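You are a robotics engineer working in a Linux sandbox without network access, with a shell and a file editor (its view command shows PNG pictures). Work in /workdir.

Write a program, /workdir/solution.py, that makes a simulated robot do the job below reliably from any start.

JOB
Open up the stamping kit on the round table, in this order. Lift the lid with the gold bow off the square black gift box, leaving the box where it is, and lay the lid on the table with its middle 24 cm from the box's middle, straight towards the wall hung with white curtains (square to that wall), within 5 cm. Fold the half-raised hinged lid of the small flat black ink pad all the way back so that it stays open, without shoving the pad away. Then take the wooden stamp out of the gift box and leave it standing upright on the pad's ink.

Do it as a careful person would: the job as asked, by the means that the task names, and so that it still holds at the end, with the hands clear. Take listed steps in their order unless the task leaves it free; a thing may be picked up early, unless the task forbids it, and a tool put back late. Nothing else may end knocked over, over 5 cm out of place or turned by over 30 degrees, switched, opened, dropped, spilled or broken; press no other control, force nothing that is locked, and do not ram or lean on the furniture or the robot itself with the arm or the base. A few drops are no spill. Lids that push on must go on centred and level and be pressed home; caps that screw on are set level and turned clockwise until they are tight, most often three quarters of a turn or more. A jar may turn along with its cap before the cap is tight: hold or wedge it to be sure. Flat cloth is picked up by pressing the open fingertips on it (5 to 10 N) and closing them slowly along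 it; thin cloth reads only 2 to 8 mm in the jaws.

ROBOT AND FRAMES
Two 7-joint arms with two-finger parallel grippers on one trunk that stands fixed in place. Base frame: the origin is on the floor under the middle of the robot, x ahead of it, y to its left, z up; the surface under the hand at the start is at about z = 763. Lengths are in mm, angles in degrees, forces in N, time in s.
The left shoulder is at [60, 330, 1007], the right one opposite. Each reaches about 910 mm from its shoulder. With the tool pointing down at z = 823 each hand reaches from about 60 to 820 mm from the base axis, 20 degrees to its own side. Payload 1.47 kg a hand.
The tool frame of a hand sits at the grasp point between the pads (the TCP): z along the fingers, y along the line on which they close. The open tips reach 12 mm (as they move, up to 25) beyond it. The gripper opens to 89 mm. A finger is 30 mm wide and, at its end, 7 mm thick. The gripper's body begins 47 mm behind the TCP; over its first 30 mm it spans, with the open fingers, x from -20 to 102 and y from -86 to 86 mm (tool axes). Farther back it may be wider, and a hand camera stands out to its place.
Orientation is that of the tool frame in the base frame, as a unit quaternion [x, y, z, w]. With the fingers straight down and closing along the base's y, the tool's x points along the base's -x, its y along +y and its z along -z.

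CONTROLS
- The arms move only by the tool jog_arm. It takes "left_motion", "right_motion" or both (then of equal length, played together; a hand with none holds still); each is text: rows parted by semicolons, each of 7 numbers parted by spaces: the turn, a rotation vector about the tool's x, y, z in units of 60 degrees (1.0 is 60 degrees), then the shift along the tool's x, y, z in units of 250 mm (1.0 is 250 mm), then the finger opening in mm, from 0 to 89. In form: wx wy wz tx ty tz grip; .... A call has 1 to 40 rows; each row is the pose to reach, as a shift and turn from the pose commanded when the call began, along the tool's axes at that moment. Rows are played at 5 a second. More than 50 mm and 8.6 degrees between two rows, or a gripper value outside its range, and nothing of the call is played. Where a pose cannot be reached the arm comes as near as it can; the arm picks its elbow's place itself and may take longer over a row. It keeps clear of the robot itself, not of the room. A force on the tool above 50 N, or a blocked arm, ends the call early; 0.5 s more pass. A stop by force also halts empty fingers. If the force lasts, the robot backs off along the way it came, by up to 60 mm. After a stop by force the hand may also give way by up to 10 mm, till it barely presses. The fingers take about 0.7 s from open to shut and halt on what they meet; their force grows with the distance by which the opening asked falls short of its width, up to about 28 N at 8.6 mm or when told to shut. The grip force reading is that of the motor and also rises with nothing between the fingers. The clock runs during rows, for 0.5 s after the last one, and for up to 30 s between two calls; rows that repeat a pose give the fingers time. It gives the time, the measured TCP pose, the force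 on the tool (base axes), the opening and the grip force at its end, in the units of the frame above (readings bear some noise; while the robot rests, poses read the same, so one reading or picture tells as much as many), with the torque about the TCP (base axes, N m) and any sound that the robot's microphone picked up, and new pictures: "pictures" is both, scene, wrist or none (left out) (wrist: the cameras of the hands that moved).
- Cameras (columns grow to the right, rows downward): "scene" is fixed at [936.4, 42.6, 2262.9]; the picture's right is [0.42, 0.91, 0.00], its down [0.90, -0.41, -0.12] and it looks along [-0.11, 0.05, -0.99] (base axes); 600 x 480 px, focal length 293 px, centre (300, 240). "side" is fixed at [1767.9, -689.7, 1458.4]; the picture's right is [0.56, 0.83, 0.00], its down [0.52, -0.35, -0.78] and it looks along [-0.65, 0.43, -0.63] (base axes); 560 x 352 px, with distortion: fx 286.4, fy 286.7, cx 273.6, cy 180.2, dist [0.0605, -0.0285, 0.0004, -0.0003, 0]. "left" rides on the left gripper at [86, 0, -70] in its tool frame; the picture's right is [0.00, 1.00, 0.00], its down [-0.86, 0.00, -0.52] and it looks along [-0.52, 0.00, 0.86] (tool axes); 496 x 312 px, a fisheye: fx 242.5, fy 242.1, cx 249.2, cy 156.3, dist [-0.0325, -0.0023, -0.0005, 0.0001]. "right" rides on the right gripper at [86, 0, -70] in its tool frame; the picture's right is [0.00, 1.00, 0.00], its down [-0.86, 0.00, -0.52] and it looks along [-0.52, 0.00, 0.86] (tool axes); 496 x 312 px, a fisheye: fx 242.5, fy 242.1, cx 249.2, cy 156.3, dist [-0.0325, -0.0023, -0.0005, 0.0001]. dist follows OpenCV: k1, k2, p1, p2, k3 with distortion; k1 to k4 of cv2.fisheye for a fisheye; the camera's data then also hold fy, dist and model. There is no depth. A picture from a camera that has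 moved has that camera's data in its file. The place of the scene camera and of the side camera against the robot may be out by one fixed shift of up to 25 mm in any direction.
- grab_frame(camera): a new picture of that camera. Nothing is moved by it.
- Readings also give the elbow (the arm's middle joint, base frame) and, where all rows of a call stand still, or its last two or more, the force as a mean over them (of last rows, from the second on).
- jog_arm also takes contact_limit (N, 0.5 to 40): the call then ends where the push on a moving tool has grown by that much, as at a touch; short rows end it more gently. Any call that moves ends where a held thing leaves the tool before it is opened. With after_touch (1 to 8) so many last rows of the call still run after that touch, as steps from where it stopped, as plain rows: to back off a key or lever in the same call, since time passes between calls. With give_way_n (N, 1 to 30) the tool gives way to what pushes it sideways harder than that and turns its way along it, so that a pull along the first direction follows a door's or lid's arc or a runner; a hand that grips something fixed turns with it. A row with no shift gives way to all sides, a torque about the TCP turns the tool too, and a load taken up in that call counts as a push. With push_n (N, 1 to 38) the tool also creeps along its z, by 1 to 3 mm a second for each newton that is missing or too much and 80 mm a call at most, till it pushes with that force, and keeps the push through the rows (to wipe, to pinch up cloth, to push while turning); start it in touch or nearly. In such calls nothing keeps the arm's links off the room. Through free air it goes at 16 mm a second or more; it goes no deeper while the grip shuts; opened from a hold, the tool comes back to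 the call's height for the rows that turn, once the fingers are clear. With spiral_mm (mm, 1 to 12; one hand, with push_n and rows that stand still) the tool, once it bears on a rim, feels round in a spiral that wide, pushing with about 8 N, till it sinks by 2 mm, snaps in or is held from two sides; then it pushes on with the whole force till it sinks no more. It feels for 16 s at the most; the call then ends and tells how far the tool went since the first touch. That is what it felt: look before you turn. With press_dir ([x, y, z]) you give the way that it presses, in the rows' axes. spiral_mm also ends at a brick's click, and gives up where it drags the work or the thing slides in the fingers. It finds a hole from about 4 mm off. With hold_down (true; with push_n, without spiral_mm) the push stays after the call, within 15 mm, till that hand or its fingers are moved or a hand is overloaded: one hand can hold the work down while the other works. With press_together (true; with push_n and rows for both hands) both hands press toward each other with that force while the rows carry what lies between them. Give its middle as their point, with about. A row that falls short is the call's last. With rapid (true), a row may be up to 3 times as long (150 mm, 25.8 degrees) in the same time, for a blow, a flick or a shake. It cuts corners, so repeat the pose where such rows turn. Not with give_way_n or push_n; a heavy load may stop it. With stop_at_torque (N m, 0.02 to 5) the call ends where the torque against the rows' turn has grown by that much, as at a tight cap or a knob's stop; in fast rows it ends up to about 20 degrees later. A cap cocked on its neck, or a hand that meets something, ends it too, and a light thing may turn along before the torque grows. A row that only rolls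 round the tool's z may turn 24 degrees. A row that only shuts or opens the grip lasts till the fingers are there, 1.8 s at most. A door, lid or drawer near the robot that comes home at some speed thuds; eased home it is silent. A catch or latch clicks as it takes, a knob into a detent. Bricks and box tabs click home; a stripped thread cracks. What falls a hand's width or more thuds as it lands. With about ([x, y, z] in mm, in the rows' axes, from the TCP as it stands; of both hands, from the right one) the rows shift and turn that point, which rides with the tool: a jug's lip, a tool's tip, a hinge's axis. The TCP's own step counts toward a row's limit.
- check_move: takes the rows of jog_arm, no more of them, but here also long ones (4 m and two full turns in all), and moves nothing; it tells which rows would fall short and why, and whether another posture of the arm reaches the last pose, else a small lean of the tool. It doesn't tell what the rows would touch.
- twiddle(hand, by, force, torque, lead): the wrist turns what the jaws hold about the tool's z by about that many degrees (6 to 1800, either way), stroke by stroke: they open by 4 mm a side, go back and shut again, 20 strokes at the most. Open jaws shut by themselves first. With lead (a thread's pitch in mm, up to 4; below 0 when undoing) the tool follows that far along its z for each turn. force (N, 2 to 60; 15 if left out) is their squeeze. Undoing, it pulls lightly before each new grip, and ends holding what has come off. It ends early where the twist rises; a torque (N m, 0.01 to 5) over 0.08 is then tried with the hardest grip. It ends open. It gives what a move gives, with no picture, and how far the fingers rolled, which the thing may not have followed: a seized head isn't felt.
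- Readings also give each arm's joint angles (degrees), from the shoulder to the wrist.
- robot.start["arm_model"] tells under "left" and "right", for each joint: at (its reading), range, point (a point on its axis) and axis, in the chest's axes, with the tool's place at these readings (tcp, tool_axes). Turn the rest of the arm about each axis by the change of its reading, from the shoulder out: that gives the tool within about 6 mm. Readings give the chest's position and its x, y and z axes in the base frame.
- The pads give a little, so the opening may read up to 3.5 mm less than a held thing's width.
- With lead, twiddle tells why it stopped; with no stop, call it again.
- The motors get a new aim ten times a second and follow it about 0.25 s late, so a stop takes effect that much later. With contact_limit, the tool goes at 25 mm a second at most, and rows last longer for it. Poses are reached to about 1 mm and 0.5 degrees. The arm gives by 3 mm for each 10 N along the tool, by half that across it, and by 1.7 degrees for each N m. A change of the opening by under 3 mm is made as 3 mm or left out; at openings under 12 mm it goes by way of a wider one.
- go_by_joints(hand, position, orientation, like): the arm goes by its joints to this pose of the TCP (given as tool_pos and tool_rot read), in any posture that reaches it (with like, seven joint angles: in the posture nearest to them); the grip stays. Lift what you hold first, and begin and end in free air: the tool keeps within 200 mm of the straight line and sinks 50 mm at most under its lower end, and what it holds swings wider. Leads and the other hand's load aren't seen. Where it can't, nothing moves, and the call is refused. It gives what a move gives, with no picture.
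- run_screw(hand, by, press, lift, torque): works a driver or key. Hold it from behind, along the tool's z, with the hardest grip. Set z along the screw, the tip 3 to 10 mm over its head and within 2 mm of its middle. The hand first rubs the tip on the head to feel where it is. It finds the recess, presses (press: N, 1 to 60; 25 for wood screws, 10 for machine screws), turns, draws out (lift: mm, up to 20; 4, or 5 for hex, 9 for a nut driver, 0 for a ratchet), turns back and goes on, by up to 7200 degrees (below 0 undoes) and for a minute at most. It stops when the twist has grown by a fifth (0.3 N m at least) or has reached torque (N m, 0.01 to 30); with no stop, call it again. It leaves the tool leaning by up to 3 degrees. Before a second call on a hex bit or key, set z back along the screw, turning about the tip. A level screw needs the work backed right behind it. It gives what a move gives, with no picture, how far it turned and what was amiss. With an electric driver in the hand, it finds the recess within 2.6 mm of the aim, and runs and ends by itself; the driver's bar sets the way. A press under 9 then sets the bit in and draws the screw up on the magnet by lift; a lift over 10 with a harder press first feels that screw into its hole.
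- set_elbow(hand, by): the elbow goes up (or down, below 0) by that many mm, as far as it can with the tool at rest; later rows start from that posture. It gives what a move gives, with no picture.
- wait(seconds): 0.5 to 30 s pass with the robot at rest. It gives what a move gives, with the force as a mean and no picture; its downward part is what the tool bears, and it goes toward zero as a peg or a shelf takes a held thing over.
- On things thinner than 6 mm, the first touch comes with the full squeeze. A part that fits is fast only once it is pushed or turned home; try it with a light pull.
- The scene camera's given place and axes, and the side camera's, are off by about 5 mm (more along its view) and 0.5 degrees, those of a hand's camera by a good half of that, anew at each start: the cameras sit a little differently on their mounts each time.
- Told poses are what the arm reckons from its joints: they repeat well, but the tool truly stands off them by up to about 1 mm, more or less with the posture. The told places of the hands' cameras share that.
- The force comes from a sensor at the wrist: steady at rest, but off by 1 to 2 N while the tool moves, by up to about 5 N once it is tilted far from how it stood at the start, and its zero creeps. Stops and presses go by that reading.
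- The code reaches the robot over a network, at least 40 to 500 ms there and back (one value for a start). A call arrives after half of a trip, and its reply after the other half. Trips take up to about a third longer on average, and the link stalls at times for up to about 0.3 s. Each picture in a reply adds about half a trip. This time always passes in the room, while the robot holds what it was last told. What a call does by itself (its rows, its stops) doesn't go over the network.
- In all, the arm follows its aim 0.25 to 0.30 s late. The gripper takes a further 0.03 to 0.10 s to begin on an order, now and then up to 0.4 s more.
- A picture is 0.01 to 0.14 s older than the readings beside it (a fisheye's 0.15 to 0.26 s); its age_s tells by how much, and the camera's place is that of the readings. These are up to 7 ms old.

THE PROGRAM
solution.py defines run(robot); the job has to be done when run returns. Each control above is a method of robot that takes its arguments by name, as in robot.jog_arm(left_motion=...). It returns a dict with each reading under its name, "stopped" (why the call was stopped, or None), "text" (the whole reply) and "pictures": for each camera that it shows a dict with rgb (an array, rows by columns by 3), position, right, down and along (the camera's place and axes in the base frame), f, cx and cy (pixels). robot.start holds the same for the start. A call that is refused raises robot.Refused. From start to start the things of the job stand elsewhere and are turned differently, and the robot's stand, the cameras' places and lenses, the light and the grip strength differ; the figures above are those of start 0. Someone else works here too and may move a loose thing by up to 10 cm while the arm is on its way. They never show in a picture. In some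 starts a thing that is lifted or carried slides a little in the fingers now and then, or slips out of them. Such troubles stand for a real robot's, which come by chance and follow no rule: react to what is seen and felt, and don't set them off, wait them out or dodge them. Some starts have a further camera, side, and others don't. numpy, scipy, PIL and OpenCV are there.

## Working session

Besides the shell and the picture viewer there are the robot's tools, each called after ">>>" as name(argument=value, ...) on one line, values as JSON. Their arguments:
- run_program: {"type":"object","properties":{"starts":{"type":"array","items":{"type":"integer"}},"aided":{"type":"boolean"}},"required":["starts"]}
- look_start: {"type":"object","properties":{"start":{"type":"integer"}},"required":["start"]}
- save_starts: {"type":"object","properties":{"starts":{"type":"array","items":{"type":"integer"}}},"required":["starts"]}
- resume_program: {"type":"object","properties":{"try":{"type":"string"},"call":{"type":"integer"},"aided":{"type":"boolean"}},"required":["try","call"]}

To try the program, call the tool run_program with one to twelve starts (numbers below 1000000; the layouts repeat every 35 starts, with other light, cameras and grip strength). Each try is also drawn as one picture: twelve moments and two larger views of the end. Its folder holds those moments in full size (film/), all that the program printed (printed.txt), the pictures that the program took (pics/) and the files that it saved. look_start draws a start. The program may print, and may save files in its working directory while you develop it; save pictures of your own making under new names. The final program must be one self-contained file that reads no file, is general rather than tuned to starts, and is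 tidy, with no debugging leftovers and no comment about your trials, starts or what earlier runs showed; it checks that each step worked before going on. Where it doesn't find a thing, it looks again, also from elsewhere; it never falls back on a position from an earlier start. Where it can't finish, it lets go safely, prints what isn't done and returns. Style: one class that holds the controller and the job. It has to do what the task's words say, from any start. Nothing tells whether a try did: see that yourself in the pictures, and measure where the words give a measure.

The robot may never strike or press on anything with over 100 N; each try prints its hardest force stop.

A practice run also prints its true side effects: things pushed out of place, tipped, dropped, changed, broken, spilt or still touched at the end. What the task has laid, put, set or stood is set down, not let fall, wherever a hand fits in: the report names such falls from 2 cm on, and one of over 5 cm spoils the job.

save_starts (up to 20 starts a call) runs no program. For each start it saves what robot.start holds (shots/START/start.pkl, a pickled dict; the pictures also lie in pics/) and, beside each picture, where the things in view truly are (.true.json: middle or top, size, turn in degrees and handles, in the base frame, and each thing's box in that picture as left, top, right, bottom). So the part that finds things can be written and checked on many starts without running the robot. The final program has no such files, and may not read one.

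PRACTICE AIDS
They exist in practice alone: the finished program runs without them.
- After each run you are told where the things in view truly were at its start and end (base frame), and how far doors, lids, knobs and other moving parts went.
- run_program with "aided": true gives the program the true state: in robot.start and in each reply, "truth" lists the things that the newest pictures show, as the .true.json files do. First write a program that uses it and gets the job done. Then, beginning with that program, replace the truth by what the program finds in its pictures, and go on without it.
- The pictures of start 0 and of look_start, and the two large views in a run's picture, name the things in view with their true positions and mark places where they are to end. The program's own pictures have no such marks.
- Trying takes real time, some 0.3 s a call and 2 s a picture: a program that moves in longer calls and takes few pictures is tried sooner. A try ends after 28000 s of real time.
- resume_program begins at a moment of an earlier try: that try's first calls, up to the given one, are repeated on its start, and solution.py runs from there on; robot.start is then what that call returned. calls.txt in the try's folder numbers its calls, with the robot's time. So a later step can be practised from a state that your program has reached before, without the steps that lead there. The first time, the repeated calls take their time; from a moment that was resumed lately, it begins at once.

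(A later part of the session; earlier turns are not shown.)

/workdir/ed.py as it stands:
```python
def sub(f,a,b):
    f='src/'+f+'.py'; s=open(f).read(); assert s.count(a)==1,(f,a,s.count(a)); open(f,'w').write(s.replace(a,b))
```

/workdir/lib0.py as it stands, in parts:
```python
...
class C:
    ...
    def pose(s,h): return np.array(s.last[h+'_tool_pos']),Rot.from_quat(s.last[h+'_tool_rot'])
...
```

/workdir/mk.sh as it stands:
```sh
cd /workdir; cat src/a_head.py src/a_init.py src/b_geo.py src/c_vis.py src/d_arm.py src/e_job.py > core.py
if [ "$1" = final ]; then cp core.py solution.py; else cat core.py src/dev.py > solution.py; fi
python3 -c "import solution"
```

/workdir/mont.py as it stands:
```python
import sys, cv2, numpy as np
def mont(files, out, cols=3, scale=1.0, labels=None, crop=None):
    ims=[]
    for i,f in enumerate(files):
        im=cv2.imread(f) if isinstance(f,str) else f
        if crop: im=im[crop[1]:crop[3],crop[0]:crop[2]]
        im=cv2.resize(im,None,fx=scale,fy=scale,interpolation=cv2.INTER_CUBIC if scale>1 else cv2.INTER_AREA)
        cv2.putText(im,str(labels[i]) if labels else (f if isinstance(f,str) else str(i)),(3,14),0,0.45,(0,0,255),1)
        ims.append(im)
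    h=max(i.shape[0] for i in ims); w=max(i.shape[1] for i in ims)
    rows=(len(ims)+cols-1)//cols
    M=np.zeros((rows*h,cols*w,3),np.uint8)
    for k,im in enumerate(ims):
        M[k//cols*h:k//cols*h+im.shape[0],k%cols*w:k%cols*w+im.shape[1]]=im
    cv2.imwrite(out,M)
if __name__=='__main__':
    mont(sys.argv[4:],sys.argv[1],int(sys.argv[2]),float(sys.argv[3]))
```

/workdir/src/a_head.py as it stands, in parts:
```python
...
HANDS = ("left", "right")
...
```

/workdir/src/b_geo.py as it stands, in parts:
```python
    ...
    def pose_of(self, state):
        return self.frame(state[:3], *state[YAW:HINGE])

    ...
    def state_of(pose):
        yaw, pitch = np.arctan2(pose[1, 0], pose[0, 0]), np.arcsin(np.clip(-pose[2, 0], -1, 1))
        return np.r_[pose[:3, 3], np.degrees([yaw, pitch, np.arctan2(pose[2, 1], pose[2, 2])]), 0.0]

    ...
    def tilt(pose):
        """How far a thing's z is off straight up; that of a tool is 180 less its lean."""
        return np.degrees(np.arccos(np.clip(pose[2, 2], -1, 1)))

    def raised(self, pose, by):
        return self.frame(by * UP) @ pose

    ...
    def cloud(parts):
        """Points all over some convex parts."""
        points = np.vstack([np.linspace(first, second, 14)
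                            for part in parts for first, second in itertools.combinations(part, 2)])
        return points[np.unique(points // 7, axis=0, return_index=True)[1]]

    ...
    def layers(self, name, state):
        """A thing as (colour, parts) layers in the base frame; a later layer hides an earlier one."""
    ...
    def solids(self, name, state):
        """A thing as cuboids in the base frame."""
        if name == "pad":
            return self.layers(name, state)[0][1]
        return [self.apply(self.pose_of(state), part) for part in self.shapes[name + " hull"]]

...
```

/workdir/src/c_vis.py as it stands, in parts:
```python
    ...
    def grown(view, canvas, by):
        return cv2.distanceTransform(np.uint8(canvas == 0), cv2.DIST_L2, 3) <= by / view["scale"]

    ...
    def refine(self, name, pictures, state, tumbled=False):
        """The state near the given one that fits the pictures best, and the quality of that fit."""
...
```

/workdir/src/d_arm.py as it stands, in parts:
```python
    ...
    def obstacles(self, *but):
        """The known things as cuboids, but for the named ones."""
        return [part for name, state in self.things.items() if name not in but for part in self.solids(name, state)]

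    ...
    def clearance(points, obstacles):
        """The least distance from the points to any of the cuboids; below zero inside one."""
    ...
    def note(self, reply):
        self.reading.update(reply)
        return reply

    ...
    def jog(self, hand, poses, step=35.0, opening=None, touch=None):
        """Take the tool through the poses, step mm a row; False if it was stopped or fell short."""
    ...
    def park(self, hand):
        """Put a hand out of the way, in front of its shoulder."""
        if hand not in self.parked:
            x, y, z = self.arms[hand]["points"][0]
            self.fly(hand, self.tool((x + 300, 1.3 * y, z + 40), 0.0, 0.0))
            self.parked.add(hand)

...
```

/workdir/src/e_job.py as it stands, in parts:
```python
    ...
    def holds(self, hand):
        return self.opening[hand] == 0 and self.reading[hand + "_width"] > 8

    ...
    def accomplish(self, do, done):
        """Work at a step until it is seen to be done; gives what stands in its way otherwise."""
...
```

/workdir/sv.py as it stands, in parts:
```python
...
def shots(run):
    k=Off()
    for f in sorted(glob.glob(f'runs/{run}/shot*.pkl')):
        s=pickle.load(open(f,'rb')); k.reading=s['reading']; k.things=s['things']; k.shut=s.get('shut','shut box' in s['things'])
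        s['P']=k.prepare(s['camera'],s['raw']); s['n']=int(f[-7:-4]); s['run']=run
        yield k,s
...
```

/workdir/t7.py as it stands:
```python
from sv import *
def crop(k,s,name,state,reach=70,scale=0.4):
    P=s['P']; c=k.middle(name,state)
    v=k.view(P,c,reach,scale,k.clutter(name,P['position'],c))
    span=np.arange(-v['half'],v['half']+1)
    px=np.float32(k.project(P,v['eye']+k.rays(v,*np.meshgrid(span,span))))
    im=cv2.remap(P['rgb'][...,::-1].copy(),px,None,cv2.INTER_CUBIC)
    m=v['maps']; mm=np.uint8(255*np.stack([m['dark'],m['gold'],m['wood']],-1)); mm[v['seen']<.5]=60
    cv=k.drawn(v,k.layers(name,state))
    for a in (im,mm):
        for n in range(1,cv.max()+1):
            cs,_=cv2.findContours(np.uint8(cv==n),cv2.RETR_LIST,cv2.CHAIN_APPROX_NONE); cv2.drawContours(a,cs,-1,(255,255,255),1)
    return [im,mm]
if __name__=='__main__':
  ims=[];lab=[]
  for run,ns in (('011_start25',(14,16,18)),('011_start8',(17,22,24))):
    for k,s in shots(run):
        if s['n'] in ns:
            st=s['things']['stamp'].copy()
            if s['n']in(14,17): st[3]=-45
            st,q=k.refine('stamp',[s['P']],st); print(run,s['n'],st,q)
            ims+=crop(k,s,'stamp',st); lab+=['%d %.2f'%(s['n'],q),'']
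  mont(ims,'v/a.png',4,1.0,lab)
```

```bash
cd /workdir; cat > e3.py <<'E'
from ed import sub
sub('c_vis','0.02), 0.52, 0.64)','0.02), 0.57, 0.64)')
sub('c_vis','''        around = self.grown(view, canvas, 14.0) & (canvas == 0)
        matched = visible = area = stray = 0.0
        for number, (colour, _) in enumerate(layers, 1):
            mask = canvas == number
''','''        sharp = cv2.morphologyEx(canvas, cv2.MORPH_GRADIENT, None) == 0
        around = self.grown(view, canvas, 14.0) & (canvas == 0) & sharp
        matched = visible = area = stray = 0.0
        for number, (colour, _) in enumerate(layers, 1):
            mask = (canvas == number) & sharp
''')
sub('e_job','''        if self.tilt(self.pose_of(state)) < 9:
            state = self.state_of(self.pose_of(state)) * (1, 1, 1, 1, 0, 0, 0)
        lowest = min(part[:, 2].min() for part in self.layers(name, state)[0][1])
''','''        level = self.tilt(self.pose_of(state)) < 9
        if level:
            state = self.state_of(self.pose_of(state)) * (1, 1, 1, 1, 0, 0, 0)
        lowest = np.vstack(self.solids(name, state) if level else self.layers(name, state)[0][1])[:, 2].min()
''')
sub('e_job','''        free = self.reading[hand + "_force"][2]
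        for _ in range(4):
            if not self.holds(hand) or self.jog(hand, [self.raised(pose, -20)], step=2.0, touch=2.5):
                break
            if self.commanded[hand][2, 3] < pose[2, 3] + 2 or self.reading[hand + "_force"][2] > free + 5:
                break
''','''        for _ in range(5):  # a touch above the expected height counts once it comes twice in one place
            height = self.commanded[hand][2, 3]
            if not self.holds(hand) or self.jog(hand, [self.raised(pose, -20)], step=2.0, touch=2.5):
                break
            if not pose[2, 3] + 4 < self.commanded[hand][2, 3] < height - 1:
                break
''')
sub('d_arm','''            reply = self.note(self.robot.jog_arm(**{hand + "_motion": text}, pictures="none", **options))
''','''            try:
                reply = self.note(self.robot.jog_arm(**{hand + "_motion": text}, pictures="none", **options))
            except self.robot.Refused as refusal:
                reply = self.note({"stopped": str(refusal)})
''')
sub('e_job','''    def run(self):
''','''    def clear_hands(self):
        for hand in HANDS:
            self.park(hand)

    def run(self):
''')
sub('e_job','''            for hand in HANDS:
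                self.park(hand)
            for camera''','''            self.clear_hands()
            for camera''')
sub('e_job','''        for hand in HANDS:
            self.park(hand)
        for title, trouble''','''        troubles["clearing the hands"] = self.accomplish(self.clear_hands, lambda: self.parked == set(HANDS))
        for title, trouble''')
E
python3 e3.py; sh mk.sh; python3 t7.py; cat > t9.py <<'E'
from sv import *
import os
for run in ('011_start25','011_start8'):
    for k,s in shots(run):
        if s['camera'] not in HANDS or s['n']<4: continue
        out=[]
        for name,st in s['things'].items():
            if name=='box' and k.shut: continue
            st2,q=k.refine(name,[s['P']],st); out.append('%s %.2f'%(name,q))
        print(run,s['n'],out)
E
python3 t9.py
```

```text
011_start25 14 [520.7 119.2 829.  -44.    0.    0.    0. ] 0.960734
011_start25 16 [518.9 120.3 829.  -44.9   0.    0.    0. ] 0.97211105
011_start25 18 [452.7 -88.7 838.   35.7  -0.    0.    0. ] 0.93811
011_start8 17 [519.7 119.6 829.  -43.7   0.    0.    0. ] 0.95350826
011_start8 22 [518.2 121.2 826.  -42.8  -0.    0.    0. ] 0.9761645
011_start8 24 [664.1 -31.5 838.   22.1   0.    0.    0. ] 0.9430317
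011_start25 5 ['lid 0.98', 'pad 0.96']
011_start25 6 ['lid 0.98', 'pad 0.82']
011_start25 7 ['lid 0.97', 'pad 0.54']
011_start25 8 ['box 0.33', 'lid 0.97', 'pad 0.11']
011_start25 9 ['box 0.99', 'lid 0.92', 'pad 0.97']
011_start25 10 ['box 0.97', 'lid 0.92', 'pad 0.99']
011_start25 11 ['box 0.97', 'lid 0.77', 'pad 0.99']
011_start25 12 ['box 0.87', 'lid 0.00', 'pad 1.00']
011_start25 13 ['box 0.90', 'lid 0.00', 'pad 1.00']
011_start25 14 ['box 0.98', 'lid 0.89', 'pad 0.99', 'stamp 0.96']
011_start25 15 ['box 0.96', 'lid 0.54', 'pad 0.99', 'stamp 0.97']
011_start25 16 ['box 0.94', 'lid 0.39', 'pad 0.91', 'stamp 0.97']
011_start25 17 ['box 0.19', 'lid 0.00', 'pad 0.99', 'stamp 0.83']
011_start25 18 ['box 0.96', 'lid 0.00', 'pad 1.00', 'stamp 0.94']
011_start25 19 ['box 0.96', 'lid 0.00', 'pad 0.84']
011_start25 20 ['box 0.98', 'lid 0.00', 'pad 0.80']
011_start25 21 ['box 0.96', 'lid 0.00', 'pad 0.83']
011_start25 22 ['box 0.32', 'lid 0.97', 'pad 0.05', 'stamp 0.00']
011_start25 23 ['box 0.97', 'lid 0.90', 'pad 0.99', 'stamp 0.92']
011_start25 24 ['box 0.94', 'lid 0.95', 'pad 1.00', 'stamp 0.95']
011_start25 25 ['box 0.97', 'lid 0.00', 'pad 1.00', 'stamp 0.94']
011_start25 26 ['box 0.96', 'lid 0.00', 'pad 0.84']
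011_start25 27 ['box 0.97', 'lid 0.00', 'pad 0.80']
011_start25 28 ['box 0.95', 'lid 0.00', 'pad 0.82']
011_start8 5 ['lid 0.97', 'pad 0.95']
011_start8 6 ['lid 0.97', 'pad 0.95']
011_start8 7 ['lid 0.96', 'pad 0.93']
011_start8 8 ['box 0.30', 'lid 0.96', 'pad 0.99']
011_start8 9 ['box 0.97', 'lid 0.85', 'pad 0.95']
011_start8 10 ['box 0.74', 'lid 0.97', 'pad 0.98']
011_start8 11 ['box 0.81', 'lid 0.96', 'pad 1.00']
011_start8 12 ['box 0.88', 'lid 0.96', 'pad 0.86']
011_start8 13 ['box 0.93', 'lid 0.97', 'pad 0.93']
011_start8 14 ['box 0.38', 'lid 0.96', 'pad 0.94']
011_start8 15 ['box 0.71', 'lid 0.97', 'pad 1.00']
011_start8 16 ['box 0.70', 'lid 0.97', 'pad 1.00']
011_start8 17 ['box 0.98', 'lid 0.82', 'pad 0.66', 'stamp 0.95']
011_start8 18 ['box 0.98', 'lid 0.83', 'pad 0.66']
011_start8 19 ['box 0.98', 'lid 0.95', 'pad 0.75']
011_start8 20 ['box 0.98', 'lid 0.75', 'pad 0.58']
011_start8 21 ['box 0.93', 'lid 0.00', 'pad 0.69', 'stamp 0.96']
011_start8 22 ['box 0.88', 'lid 0.00', 'pad 0.58', 'stamp 0.98']
011_start8 23 ['box 0.70', 'lid 0.19', 'pad 0.99', 'stamp 0.74']
011_start8 24 ['box 0.88', 'lid 0.97', 'pad 1.00', 'stamp 0.94']
011_start8 25 ['box 0.88', 'lid 0.97', 'pad 0.84']
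011_start8 26 ['box 0.64', 'lid 0.97', 'pad 0.81']
011_start8 27 ['box 0.43', 'lid 0.98', 'pad 0.83']
011_start8 28 ['box 0.31', 'lid 0.96', 'pad 0.82', 'stamp 0.92']
011_start8 29 ['box 0.97', 'lid 0.90', 'pad 0.64', 'stamp 0.69']
011_start8 30 ['box 0.70', 'lid 0.97', 'pad 1.00', 'stamp 0.95']
011_start8 31 ['box 0.45', 'lid 0.96', 'pad 1.00', 'stamp 0.96']
011_start8 32 ['box 0.45', 'lid 0.96', 'pad 0.82']
011_start8 33 ['box 0.37', 'lid 0.95', 'pad 0.80']
011_start8 34 ['box 0.45', 'lid 0.97', 'pad 0.83']
```

```bash
cd /workdir; python3 - <<'E'
from ed import sub
sub('a_head','0.86, 0.74, 0.5','0.88, 0.76, 0.5')
E
sh mk.sh
```

```text
(no output)
```

>>> run_program(starts=[2,19,26,27,28,29], aided=true)

```text
start 2: the program ran to its end; ended at 165 s after 76 calls; force stops 0; side effects: none; picture: runs/012_start2/film.png
truly, at the start (base frame, mm): box lid middle [570.0, 170.0, 860.0], turned -90.0 degrees; far round table top [1101.0, 168.0, 763.0], turned -90.0 degrees; ink pad lid middle [651.0, -347.0, 813.0], turned to 70.0 degrees (shut 0.0, open 178.0); ink pad top [626.0, -324.0, 776.0], turned -133.0 degrees; ink pad middle [626.0, -324.0, 771.0], turned -133.0 degrees; gift box middle [570.0, 170.0, 811.0], turned -90.0 degrees
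truly, at the end (base frame, mm): box lid middle [808.0, 167.0, 789.0], turned 1.0 degrees; far round table top [1101.0, 168.0, 763.0], turned -90.0 degrees; ink pad lid middle [681.0, -375.0, 766.0], turned to 178.0 degrees (shut 0.0, open 178.0); rubber stamp middle [625.0, -323.0, 815.0], turned -133.0 degrees; ink pad top [626.0, -324.0, 776.0], turned -133.0 degrees; ink pad middle [626.0, -324.0, 771.0], turned -133.0 degrees; gift box middle [570.0, 170.0, 811.0], turned -90.0 degrees
truly, parts that move: ink pad lid turns from 0 (shut) to 178 (open) degrees: 70 at the start, 70 to 178 on the way, 178 at the end; pointed stand chandelier turns from -35 (shut) to 35 (open) degrees: 0 at the start, 0 to 0 on the way, 0 at the end

start 19: the program ran to its end; ended at 122 s after 65 calls; force stops 0; side effects: none; picture: runs/012_start19/film.png
truly, at the start (base frame, mm): box lid middle [570.0, 70.0, 860.0], turned -90.0 degrees; far round table top [1101.0, 68.0, 763.0], turned -90.0 degrees; ink pad lid middle [416.0, -101.0, 813.0], turned to 70.0 degrees (shut 0.0, open 178.0); ink pad top [449.0, -93.0, 776.0], turned 104.0 degrees; ink pad middle [449.0, -93.0, 771.0], turned 104.0 degrees; gift box middle [570.0, 70.0, 811.0], turned -90.0 degrees
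truly, at the end (base frame, mm): box lid middle [810.0, 69.0, 789.0], turned 1.0 degrees; far round table top [1101.0, 68.0, 763.0], turned -90.0 degrees; ink pad lid middle [376.0, -112.0, 766.0], turned to 178.0 degrees (shut 0.0, open 178.0); rubber stamp middle [449.0, -92.0, 815.0], turned -76.0 degrees; ink pad top [448.0, -93.0, 776.0], turned 104.0 degrees; ink pad middle [448.0, -93.0, 771.0], turned 104.0 degrees
truly, parts that move: ink pad lid turns from 0 (shut) to 178 (open) degrees: 70 at the start, 70 to 178 on the way, 178 at the end; pointed stand chandelier turns from -35 (shut) to 35 (open) degrees: 0 at the start, 0 to 0 on the way, 0 at the end

start 26: the program ran to its end; ended at 171 s after 100 calls; force stops 0; side effects: none; picture: runs/012_start26/film.png
truly, at the start (base frame, mm): box lid middle [520.0, 170.0, 860.0], turned -90.0 degrees; far round table top [1051.0, 168.0, 763.0], turned -90.0 degrees; ink pad lid middle [361.0, 11.0, 813.0], turned to 70.0 degrees (shut 0.0, open 178.0); ink pad top [394.0, 19.0, 776.0], turned 104.0 degrees; gift box middle [520.0, 170.0, 811.0], turned -90.0 degrees; ink pad middle [394.0, 19.0, 771.0], turned 104.0 degrees
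truly, at the end (base frame, mm): box lid middle [759.0, 169.0, 789.0], turned 1.0 degrees; far round table top [1051.0, 168.0, 763.0], turned -90.0 degrees; ink pad lid middle [321.0, 1.0, 766.0], turned to 178.0 degrees (shut 0.0, open 178.0); rubber stamp middle [519.0, 170.0, 805.0], turned -45.0 degrees; ink pad top [394.0, 19.0, 776.0], turned 104.0 degrees; gift box middle [519.0, 170.0, 811.0], turned -90.0 degrees
truly, parts that move: ink pad lid turns from 0 (shut) to 178 (open) degrees: 70 at the start, 70 to 178 on the way, 178 at the end; pointed stand chandelier turns from -35 (shut) to 35 (open) degrees: 0 at the start, 0 to 0 on the way, 0 at the end
[66s] DO fold_pad 2
[85s] DO fold_pad 3
[104s] DO fold_pad 4
[124s] DO fold_pad 5
[143s] DO fold_pad 6
[163s] TROUBLE the kit is not open
[163s] DO stand_stamp 2
[163s] TROUBLE the kit is not open
[163s] DO stand_stamp 3
[163s] TROUBLE the kit is not open
[163s] DO stand_stamp 4
[163s] TROUBLE the kit is not open
[163s] DO stand_stamp 5
[163s] TROUBLE the kit is not open
[163s] DO stand_stamp 6
[163s] TROUBLE the kit is not open
Not done: folding the pad open (it did not come out right).
Not done: standing the stamp on the ink (the kit is not open).

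start 27: the program ran to its end; ended at 130 s after 71 calls; force stops 0; side effects: none; picture: runs/012_start27/film.png
truly, at the start (base frame, mm): box lid middle [520.0, 120.0, 860.0], turned -90.0 degrees; far round table top [1051.0, 118.0, 763.0], turned -90.0 degrees; ink pad lid middle [610.0, -199.0, 813.0], turned to 70.0 degrees (shut 0.0, open 178.0); ink pad top [605.0, -165.0, 776.0], turned -172.0 degrees; gift box middle [520.0, 120.0, 811.0], turned -90.0 degrees; ink pad middle [605.0, -165.0, 771.0], turned -172.0 degrees
truly, at the end (base frame, mm): box lid middle [759.0, 119.0, 789.0], turned 1.0 degrees; far round table top [1051.0, 118.0, 763.0], turned -90.0 degrees; ink pad lid middle [615.0, -239.0, 766.0], turned to 178.0 degrees (shut 0.0, open 178.0); rubber stamp middle [607.0, -166.0, 815.0], turned 7.0 degrees; ink pad top [605.0, -165.0, 776.0], turned -172.0 degrees; gift box middle [519.0, 120.0, 811.0], turned -90.0 degrees
truly, parts that move: ink pad lid turns from 0 (shut) to 178 (open) degrees: 70 at the start, 70 to 178 on the way, 178 at the end; pointed stand chandelier turns from -35 (shut) to 35 (open) degrees: 0 at the start, 0 to 0 on the way, 0 at the end

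start 28: the program ran to its end; ended at 51 s after 28 calls; force stops 0; side effects: ink pad lid was not taken as far as it goes; picture: runs/012_start28/film.png
truly, at the start (base frame, mm): box lid middle [570.0, 70.0, 860.0], turned -90.0 degrees; far round table top [1101.0, 68.0, 763.0], turned -90.0 degrees; ink pad lid middle [740.0, -166.0, 813.0], turned to 70.0 degrees (shut 0.0, open 178.0); ink pad top [718.0, -140.0, 776.0], turned -140.0 degrees; gift box middle [570.0, 70.0, 811.0], turned -90.0 degrees
truly, at the end (base frame, mm): box lid middle [808.0, 68.0, 789.0], turned 1.0 degrees; far round table top [1101.0, 68.0, 763.0], turned -90.0 degrees; ink pad lid middle [740.0, -166.0, 813.0], turned to 70.0 degrees (shut 0.0, open 178.0); rubber stamp middle [570.0, 70.0, 805.0], turned -45.0 degrees; ink pad top [718.0, -140.0, 776.0], turned -140.0 degrees
truly, parts that move: ink pad lid turns from 0 (shut) to 178 (open) degrees: 70 at the start, 70 to 70 on the way, 70 at the end; pointed stand chandelier turns from -35 (shut) to 35 (open) degrees: 0 at the start, 0 to 0 on the way, 0 at the end
[44s] TROUBLE no hand can get there safely
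[44s] DO fold_pad 2
[44s] TROUBLE no hand can get there safely
[44s] DO fold_pad 3
[44s] TROUBLE no hand can get there safely
[44s] DO fold_pad 4
[44s] TROUBLE no hand can get there safely
[44s] DO fold_pad 5
[44s] TROUBLE no hand can get there safely
[44s] DO fold_pad 6
[44s] TROUBLE no hand can get there safely
[44s] TROUBLE the kit is not open
[44s] DO stand_stamp 2
[44s] TROUBLE the kit is not open
[44s] DO stand_stamp 3
[44s] TROUBLE the kit is not open
[44s] DO stand_stamp 4
[44s] TROUBLE the kit is not open
[44s] DO stand_stamp 5
[44s] TROUBLE the kit is not open
[44s] DO stand_stamp 6
[44s] TROUBLE the kit is not open
Not done: folding the pad open (no hand can get there safely).
Not done: standing the stamp on the ink (the kit is not open).

start 29: the program ran to its end; ended at 154 s after 71 calls; force stops 0; side effects: none; picture: runs/012_start29/film.png
truly, at the start (base frame, mm): box lid middle [520.0, 170.0, 860.0], turned -90.0 degrees; far round table top [1051.0, 168.0, 763.0], turned -90.0 degrees; ink pad lid middle [569.0, -99.0, 813.0], turned to 70.0 degrees (shut 0.0, open 178.0); ink pad top [539.0, -115.0, 776.0], turned -62.0 degrees; gift box middle [520.0, 170.0, 811.0], turned -90.0 degrees; ink pad middle [539.0, -115.0, 771.0], turned -62.0 degrees
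truly, at the end (base frame, mm): box lid middle [759.0, 169.0, 789.0], turned 1.0 degrees; far round table top [1051.0, 168.0, 763.0], turned -90.0 degrees; ink pad lid middle [606.0, -80.0, 766.0], turned to 178.0 degrees (shut 0.0, open 178.0); rubber stamp middle [545.0, -111.0, 815.0], turned -63.0 degrees; ink pad top [540.0, -115.0, 776.0], turned -62.0 degrees; gift box middle [520.0, 170.0, 811.0], turned -90.0 degrees
truly, parts that move: ink pad lid turns from 0 (shut) to 178 (open) degrees: 70 at the start, 70 to 178 on the way, 178 at the end; pointed stand chandelier turns from -35 (shut) to 35 (open) degrees: 0 at the start, 0 to 0 on the way, 0 at the end
```

```bash
cd /workdir; for s in 26 28 29 2; do echo == $s; cut -c1-200 runs/012_start$s/log.txt | head -32; done; python3 sv.py 012_start26 5 9 10 11 12 13 14 15 16
```

```text
== 26
[0s] DO lay_lid 1
[8s] #5 spot lid 0.76 True [521.4 170.1 862.   -0.1   0.    0.    0. ] q0.98 truth [520.0, 170.0, 860.0] -90.0 0 
[8s] #5 spot pad 0.88 True [395.6  17.4 763.  193.6   0.    0.   69.3] q0.99 truth [394.0, 19.0, 771.0] 104.0 0 70.0
[8s] stance left [520.9 173.6 893.4] z [  0.  -3. -10.] x [  1. -10.   3.] 0.1s
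[11s] #6 spot lid 0.76 True [520.2 169.8 862.    0.5   0.    0.    0. ] q0.98 truth [520.0, 170.0, 860.0] -90.0 0 
[12s] #7 spot lid 0.76 True [519.6 169.6 862.    0.4   0.    0.    0. ] q0.98 truth [520.0, 170.0, 860.0] -90.0 0 
[20s] grip left 18.2
[28s] set down to [756.1 169.1 822.4] z [  3.   0. -10.] force [-0.1, 0.1, -0.4]
[33s] touch [(822.0, 18.2, [0.3, 0.3, 0.4])]
[42s] #8 spot lid 0.88 True [760.4 170.4 791.   91.    0.   -0.    0. ] q0.97 truth [759.0, 169.0, 789.0] 1.0 0 
[42s] #8 spot box 0.88 False [519.6 169.6 763.    0.4   0.    0.    0. ] q0.32 truth [519.0, 170.0, 811.0] -90.0 0 
[45s] #9 spot box 0.76 True [520.8 170.4 763.    0.4   0.    0.    0. ] q0.98 truth [519.0, 170.0, 811.0] -90.0 0 
[45s] DO fold_pad 1
[45s] stance left [417.   22.5 854.4] z [ -0.  -0. -10.] x [ 7. -7.  0.] 0.1s
[47s] #10 spot pad 0.76 True [393.8  20.6 763.  194.6   0.    0.   69.6] q0.99 truth [394.0, 19.0, 771.0] 104.0 0 70.0
[49s] #11 spot pad 0.76 True [394.1  19.7 763.  195.    0.    0.   69.4] q0.95 truth [394.0, 19.0, 771.0] 104.0 0 70.0
[66s] #12 spot pad 0.76 True [394.1  20.  763.  194.8   0.    0.  168.7] q0.90 truth [394.0, 19.0, 771.0] 104.0 0 178.0
[66s] DO fold_pad 2
[66s] stance left [321.6   0.9 829.5] z [ -0.  -0. -10.] x [ 7. -7.  0.] 0.1s
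[68s] #13 spot pad 0.76 True [393.   20.2 763.  194.7   0.    0.  178. ] q0.92 truth [394.0, 19.0, 771.0] 104.0 0 178.0
[70s] #14 spot pad 0.76 True [393.9  20.5 763.  194.9   0.    0.  178. ] q0.93 truth [394.0, 19.0, 771.0] 104.0 0 178.0
[85s] #15 spot pad 0.76 True [393.9  19.6 763.  194.5   0.    0.  166.3] q0.89 truth [394.0, 19.0, 771.0] 104.0 0 178.0
[85s] DO fold_pad 3
[85s] stance left [322.6   1.1 831.5] z [ -0.  -0. -10.] x [ 7. -7.  0.] 0.1s
[87s] #16 spot pad 0.76 True [393.2  21.  763.  195.1   0.    0.  178. ] q0.92 truth [394.0, 19.0, 771.0] 104.0 0 178.0
[89s] #17 spot pad 0.76 True [393.2  20.2 763.  195.1   0.    0.  178. ] q0.93 truth [394.0, 19.0, 771.0] 104.0 0 178.0
[104s] #18 spot pad 0.76 True [394.2  19.6 763.  194.7   0.    0.  167.6] q0.90 truth [394.0, 19.0, 771.0] 104.0 0 178.0
[104s] DO fold_pad 4
[104s] stance left [322.2   0.7 830.4] z [ -0.  -0. -10.] x [ 7. -7.  0.] 0.1s
[106s] #19 spot pad 0.76 True [393.4  20.  763.  194.9   0.    0.  178. ] q0.92 truth [394.0, 19.0, 771.0] 104.0 0 178.0
[108s] #20 spot pad 0.76 True [393.9  19.9 763.  194.8   0.    0.  178. ] q0.93 truth [394.0, 19.0, 771.0] 104.0 0 178.0
[124s] #21 spot pad 0.76 True [394.1  19.1 763.  194.6   0.    0.  166.6] q0.90 truth [394.0, 19.0, 771.0] 104.0 0 178.0
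== 28
[0s] DO lay_lid 1
[8s] #5 spot lid 0.76 True [571.6  71.9 862.  179.7   0.    0.    0. ] q0.98 truth [570.0, 70.0, 860.0] -90.0 0 
[8s] #5 spot pad 0.88 True [ 717.8 -133.9  763.   129.5    0.     0.   -14. ] q0.94 truth [718.0, -140.0, 771.0] -140.0 0 70.0
[8s] stance left [570.2  81.6 894.1] z [ 1. -6. -8.] x [ 1. -8.  6.] 0.2s
[11s] #6 spot lid 0.76 True [570.1  69.6 862.  179.8   0.    0.    0. ] q0.95 truth [570.0, 70.0, 860.0] -90.0 0 
[12s] #7 spot lid 0.76 True [570.1  69.6 862.  179.9   0.    0.    0. ] q0.92 truth [570.0, 70.0, 860.0] -90.0 0 
[20s] grip left 18.0
[28s] set down to [800.3  68.1 823.1] z [ 6.  1. -8.] force [0.7, -0.6, -0.1]
[33s] touch [(822.9, 18.0, [0.7, -0.1, 0.3])]
[41s] #8 spot lid 0.88 True [808.6  70.6 791.  -89.7   0.   -0.    0. ] q0.89 truth [808.0, 68.0, 789.0] 1.0 0 
[41s] #8 spot box 0.88 False [570.1  69.6 763.  179.9   0.    0.    0. ] q0.60 truth [570.0, 70.0, 811.0] -90.0 0 
[44s] #9 spot box 0.76 True [569.9  71.7 763.  180.3   0.    0.    0. ] q0.98 truth [570.0, 70.0, 811.0] -90.0 0 
[44s] DO fold_pad 1
[44s] TROUBLE no hand can get there safely
[44s] DO fold_pad 2
[44s] TROUBLE no hand can get there safely
[44s] DO fold_pad 3
[44s] TROUBLE no hand can get there safely
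[44s] DO fold_pad 4
[44s] TROUBLE no hand can get there safely
[44s] DO fold_pad 5
[44s] TROUBLE no hand can get there safely
[44s] DO fold_pad 6
[44s] TROUBLE no hand can get there safely
[44s] DO stand_stamp 1
[44s] TROUBLE the kit is not open
[44s] DO stand_stamp 2
[44s] TROUBLE the kit is not open
[44s] DO stand_stamp 3
[44s] TROUBLE the kit is not open
[44s] DO stand_stamp 4
[44s] TROUBLE the kit is not open
== 29
[0s] DO lay_lid 1
[9s] #5 spot lid 0.76 True [520.1 169.9 862.   -0.2   0.    0.    0. ] q0.98 truth [520.0, 170.0, 860.0] -90.0 0 
[9s] #5 spot pad 0.88 True [ 538.1 -112.6  763.    27.7    0.     0.    71.7] q0.98 truth [539.0, -115.0, 771.0] -62.0 0 70.0
[9s] stance left [519.6 173.4 893.4] z [  0.  -3. -10.] x [  1. -10.   3.] 0.1s
[12s] #6 spot lid 0.76 True [519.7 169.  862.   -0.    0.    0.    0. ] q0.98 truth [520.0, 170.0, 860.0] -90.0 0 
[14s] #7 spot lid 0.76 True [519.9 168.9 862.   -0.2   0.    0.    0. ] q0.98 truth [520.0, 170.0, 860.0] -90.0 0 
[24s] grip left 18.0
[33s] set down to [756.4 168.4 822.4] z [  3.   0. -10.] force [-0.3, -0.2, -1.0]
[38s] touch [(822.7, 18.0, [-0.2, -0.1, 0.1])]
[48s] #8 spot lid 0.88 True [759.4 168.6 791.   91.    0.    0.    0. ] q0.96 truth [759.0, 169.0, 789.0] 1.0 0 
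[48s] #8 spot box 0.88 False [519.9 168.9 763.   -0.2   0.    0.    0. ] q0.33 truth [520.0, 170.0, 811.0] -90.0 0 
[52s] #9 spot box 0.76 True [519.3 169.5 763.   -0.    0.    0.    0. ] q0.98 truth [520.0, 170.0, 811.0] -90.0 0 
[52s] DO fold_pad 1
[52s] stance right [ 520.7 -121.7  854.4] z [  0.  -0. -10.] x [9. 5. 0.] 0.1s
[57s] #10 spot pad 0.76 True [ 540.6 -113.3  763.    28.     0.     0.    71.1] q0.96 truth [539.0, -115.0, 771.0] -62.0 0 70.0
[59s] #11 spot pad 0.76 True [ 541.4 -112.5  763.    28.3    0.     0.    70. ] q0.98 truth [539.0, -115.0, 771.0] -62.0 0 70.0
[79s] #12 spot pad 0.76 True [ 541.5 -113.1  763.    28.2    0.     0.   178. ] q0.99 truth [539.0, -115.0, 771.0] -62.0 0 178.0
[79s] DO stand_stamp 1
[81s] #13 spot pad 0.76 True [ 541.4 -112.9  763.    28.     0.     0.   178. ] q0.99 truth [539.0, -115.0, 771.0] -62.0 0 178.0
[86s] #14 spot stamp 0.88 True [521.1 169.1 829.  -44.2   0.    0.    0. ] q0.97 truth [520.0, 170.0, 805.0] -45.0 0 
[86s] #14 spot box 0.88 True [520.3 169.9 763.    0.7   0.    0.    0. ] q0.97 truth [520.0, 170.0, 811.0] -90.0 0 
[86s] stance left [520.8 169.4 834. ] z [  1.  -1. -10.] x [ 7. -7.  1.] 0.3s
[90s] #15 spot stamp 0.76 True [519.2 168.8 829.  -43.8   0.    0.    0. ] q0.97 truth [520.0, 170.0, 805.0] -45.0 0 
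[92s] #16 spot stamp 0.76 True [519.5 168.9 829.  -44.1   0.    0.    0. ] q0.98 truth [520.0, 170.0, 805.0] -45.0 0 
[102s] grip left 27.4
[113s] #17 spot pad 0.88 True [ 539.4 -115.4  763.    28.3    0.     0.   178. ] q0.98 truth [539.0, -115.0, 771.0] -62.0 0 178.0
[113s] set down to [ 541.1 -112.5  843. ] z [  0.  -1. -10.] force [-0.2, -0.3, -0.6]
[118s] touch [(846.3, 27.4, [0.0, -0.5, 0.5])]
[129s] #18 spot stamp 0.88 True [ 547.8 -109.4  838.   -62.4    0.     0.     0. ] q0.97 truth [545.0, -111.0, 815.0] -63.0 0 
[129s] #18 spot pad 0.88 True [ 541.6 -112.8  763.    28.     0.     0.   178. ] q0.97 truth [540.0, -115.0, 771.0] -62.0 0 178.0
[139s] #19 spot lid 0.88 True [760.2 168.3 791.   90.8   0.    0.    0. ] q0.96 truth [759.0, 169.0, 789.0] 1.0 0 
[139s] #19 spot box 0.88 False [520.3 169.9 763.    0.7   0.    0.    0. ] q0.33 truth [520.0, 170.0, 811.0] -90.0 0 
== 2
[0s] DO lay_lid 1
[10s] #5 spot lid 0.76 True [572.2 170.1 862.   -0.    0.    0.    0. ] q0.98 truth [570.0, 170.0, 860.0] -90.0 0 
[10s] #5 spot pad 0.88 False [ 625.8 -324.3  763.   316.6    0.     0.    70. ] q0.05 truth [626.0, -324.0, 771.0] -133.0 0 70.0
[16s] #6 spot pad 0.76 True [ 627.2 -322.2  763.   317.2    0.     0.    70.5] q0.92 truth [626.0, -324.0, 771.0] -133.0 0 70.0
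[16s] stance left [571.2 176.6 894.2] z [ 1. -4. -9.] x [ 1. -9.  4.] 0.1s
[22s] #7 spot lid 0.76 True [570.5 167.7 862.   -0.1   0.    0.    0. ] q0.98 truth [570.0, 170.0, 860.0] -90.0 0 
[24s] #8 spot lid 0.76 True [570.3 167.4 862.   -0.    0.    0.    0. ] q0.97 truth [570.0, 170.0, 860.0] -90.0 0 
[34s] grip left 17.9
[43s] set down to [803.7 166.4 823.2] z [ 4.  1. -9.] force [0.5, 0.0, -0.5]
[48s] touch [(824.0, 17.9, [0.6, 0.2, -0.2])]
[58s] #9 spot lid 0.88 True [810.2 168.3 791.   90.8  -0.   -0.    0. ] q0.94 truth [808.0, 167.0, 789.0] 1.0 0 
[58s] #9 spot box 0.88 False [570.3 167.4 763.   -0.    0.    0.    0. ] q0.55 truth [570.0, 170.0, 811.0] -90.0 0 
[62s] #10 spot box 0.76 True [572.3 170.3 763.   -0.4   0.    0.    0. ] q0.99 truth [570.0, 170.0, 811.0] -90.0 0 
[62s] DO fold_pad 1
[62s] stance right [ 610.5 -306.8  854.4] z [ -0.  -0. -10.] x [10. -2.  0.] 0.1s
[67s] #11 spot pad 0.76 True [ 626.1 -322.5  763.   317.     0.     0.    71.6] q0.97 truth [626.0, -324.0, 771.0] -133.0 0 70.0
[70s] #12 spot pad 0.76 True [ 626.5 -322.9  763.   316.8    0.     0.    70.9] q0.99 truth [626.0, -324.0, 771.0] -133.0 0 70.0
[90s] #13 spot pad 0.76 True [ 627.5 -323.   763.   316.9    0.     0.   178. ] q0.99 truth [626.0, -324.0, 771.0] -133.0 0 178.0
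[90s] DO stand_stamp 1
[92s] #14 spot pad 0.76 True [ 626.7 -323.2  763.   317.3    0.     0.   178. ] q0.99 truth [626.0, -324.0, 771.0] -133.0 0 178.0
[97s] #15 spot stamp 0.88 True [573.1 169.3 829.  -44.4   0.    0.    0. ] q0.98 truth [570.0, 170.0, 805.0] -45.0 0 
[97s] #15 spot box 0.88 True [572.5 169.8 763.    0.5   0.    0.    0. ] q0.99 truth [570.0, 170.0, 811.0] -90.0 0 
[97s] stance right [571.9 168.  835.8] z [  2.   2. -10.] x [7. 7. 3.] 0.4s
[103s] #16 spot stamp 0.76 True [570.  171.7 829.  -44.2   0.    0.    0. ] q0.94 truth [570.0, 170.0, 805.0] -45.0 0 
[106s] #17 spot stamp 0.76 True [570.1 172.2 829.  -44.3   0.    0.    0. ] q0.97 truth [570.0, 170.0, 805.0] -45.0 0 
[115s] grip right 27.1
[131s] #18 spot pad 0.88 True [ 628.6 -323.6  763.   316.9    0.     0.   178. ] q0.95 truth [626.0, -324.0, 771.0] -133.0 0 178.0
[131s] set down to [ 625.4 -322.   844.8] z [  2.  -2. -10.] force [0.0, 0.0, 0.2]
[135s] touch [(846.1, 27.1, [0.6, 0.0, 1.0])]
[146s] #19 spot stamp 0.88 True [ 626.4 -322.   838.  -132.3   -0.    -0.     0. ] q0.98 truth [625.0, -323.0, 815.0] -133.0 0 
[146s] #19 spot pad 0.88 True [ 627.3 -322.7  763.   316.8    0.     0.   178. ] q0.92 truth [626.0, -324.0, 771.0] -133.0 0 178.0
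[151s] #20 spot lid 0.88 True [810.4 168.3 791.   90.6  -0.   -0.    0. ] q0.94 truth [808.0, 167.0, 789.0] 1.0 0 
```

View /workdir/v/a.png

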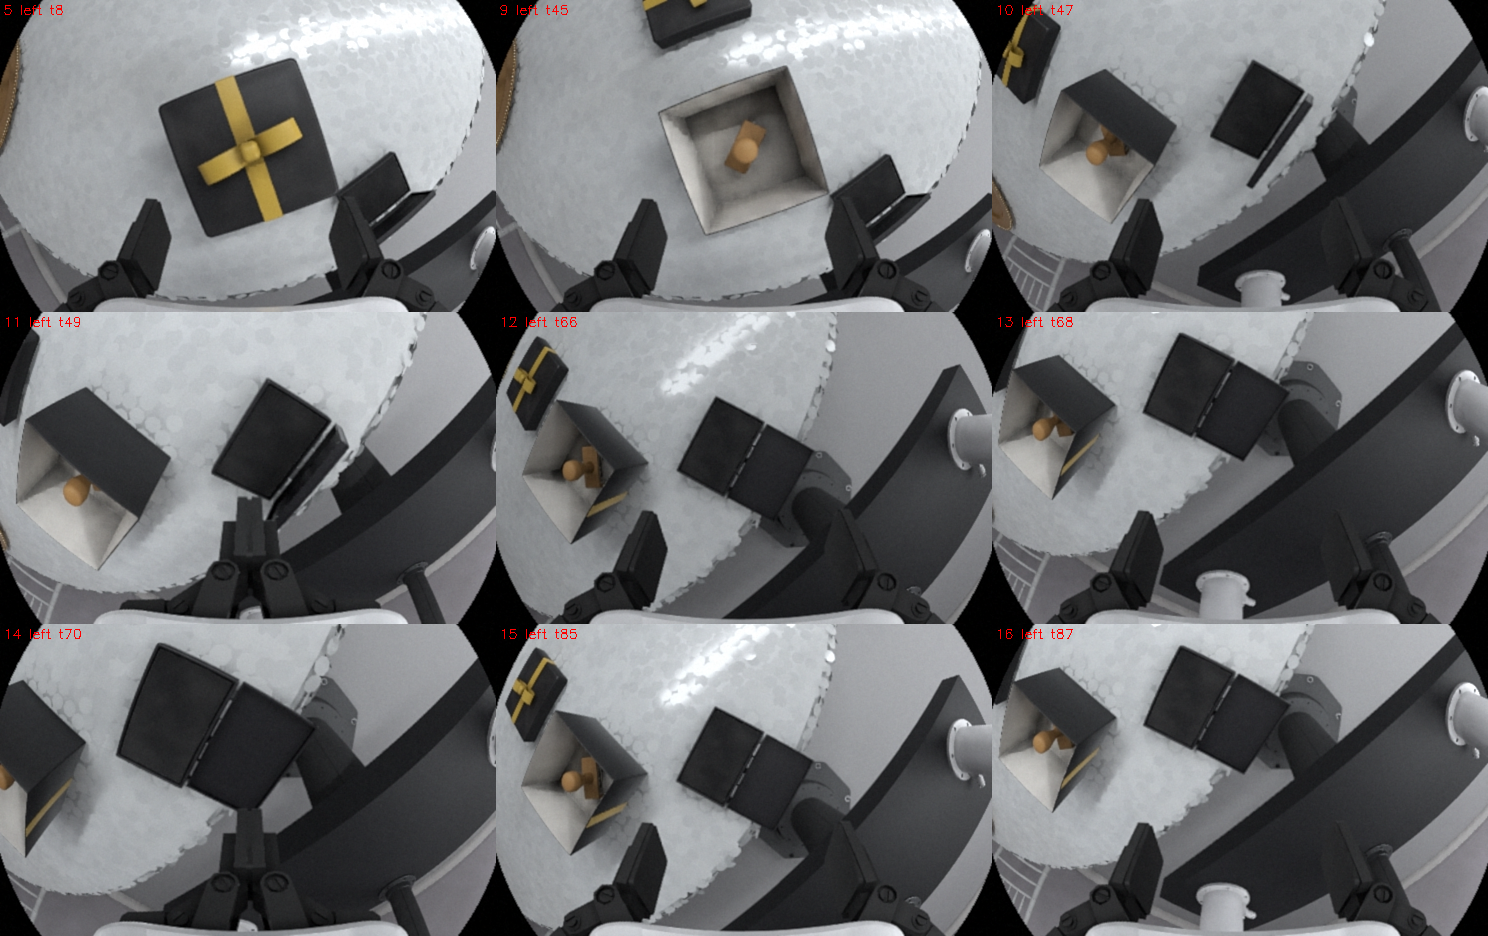

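```bash
cd /workdir; cat > t10.py <<'E'
from sv import *
for run,ns in (('012_start26',(12,13,15,18)),('011_start8',(12,13,14,15,16)),('012_start28',(5,)),('012_start29',(12,)),('012_start2',(13,))):
    for k,s in shots(run):
        if s['n'] in ns:
            out=[]; st=s['things']['pad'].copy(); del k.things['pad']
            for h in (70,110,130,140,150,160,170,178):
                st[6]=h; a,q=k.refine('pad',[s['P']],st); out.append('%d:%.2f'%(h,q))
            st[6]=178
            print(run,s['n'],out,'swing room %.0f'%k.clearance(k.cloud(k.solids('pad',st)[1:]),k.obstacles('stamp')))
E
python3 t10.py; python3 sv.py 011_start8 11 12 13 14 15 16
```

```text
012_start26 12 ['70:0.75', '110:0.83', '130:0.87', '140:0.88', '150:0.88', '160:0.89', '170:0.90', '178:0.91'] swing room 122
012_start26 13 ['70:0.71', '110:0.82', '130:0.87', '140:0.88', '150:0.88', '160:0.89', '170:0.91', '178:0.92'] swing room 122
012_start26 15 ['70:0.76', '110:0.83', '130:0.87', '140:0.88', '150:0.88', '160:0.89', '170:0.90', '178:0.91'] swing room 122
012_start26 18 ['70:0.70', '110:0.83', '130:0.87', '140:0.88', '150:0.89', '160:0.89', '170:0.90', '178:0.91'] swing room 122
011_start8 12 ['70:0.79', '110:0.79', '130:0.81', '140:0.83', '150:0.86', '160:0.86', '170:0.86', '178:0.85'] swing room -1
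011_start8 13 ['70:0.77', '110:0.81', '130:0.87', '140:0.90', '150:0.93', '160:0.93', '170:0.92', '178:0.91'] swing room -1
011_start8 14 ['70:0.69', '110:0.81', '130:0.90', '140:0.93', '150:0.94', '160:0.94', '170:0.94', '178:0.93'] swing room -1
011_start8 15 ['70:0.75', '110:0.84', '130:0.94', '140:0.96', '150:0.96', '160:0.98', '170:0.99', '178:1.00'] swing room -1
011_start8 16 ['70:0.75', '110:0.84', '130:0.94', '140:0.96', '150:0.96', '160:0.97', '170:0.99', '178:1.00'] swing room 1
012_start28 5 ['70:0.60', '110:0.49', '130:0.49', '140:0.50', '150:0.51', '160:0.52', '170:0.54', '178:0.58'] swing room 204
012_start29 12 ['70:0.73', '110:0.83', '130:0.89', '140:0.95', '150:0.97', '160:0.98', '170:0.99', '178:1.00'] swing room 120
012_start2 13 ['70:0.76', '110:0.84', '130:0.90', '140:0.95', '150:0.96', '160:0.96', '170:0.98', '178:0.99'] swing room 411
```

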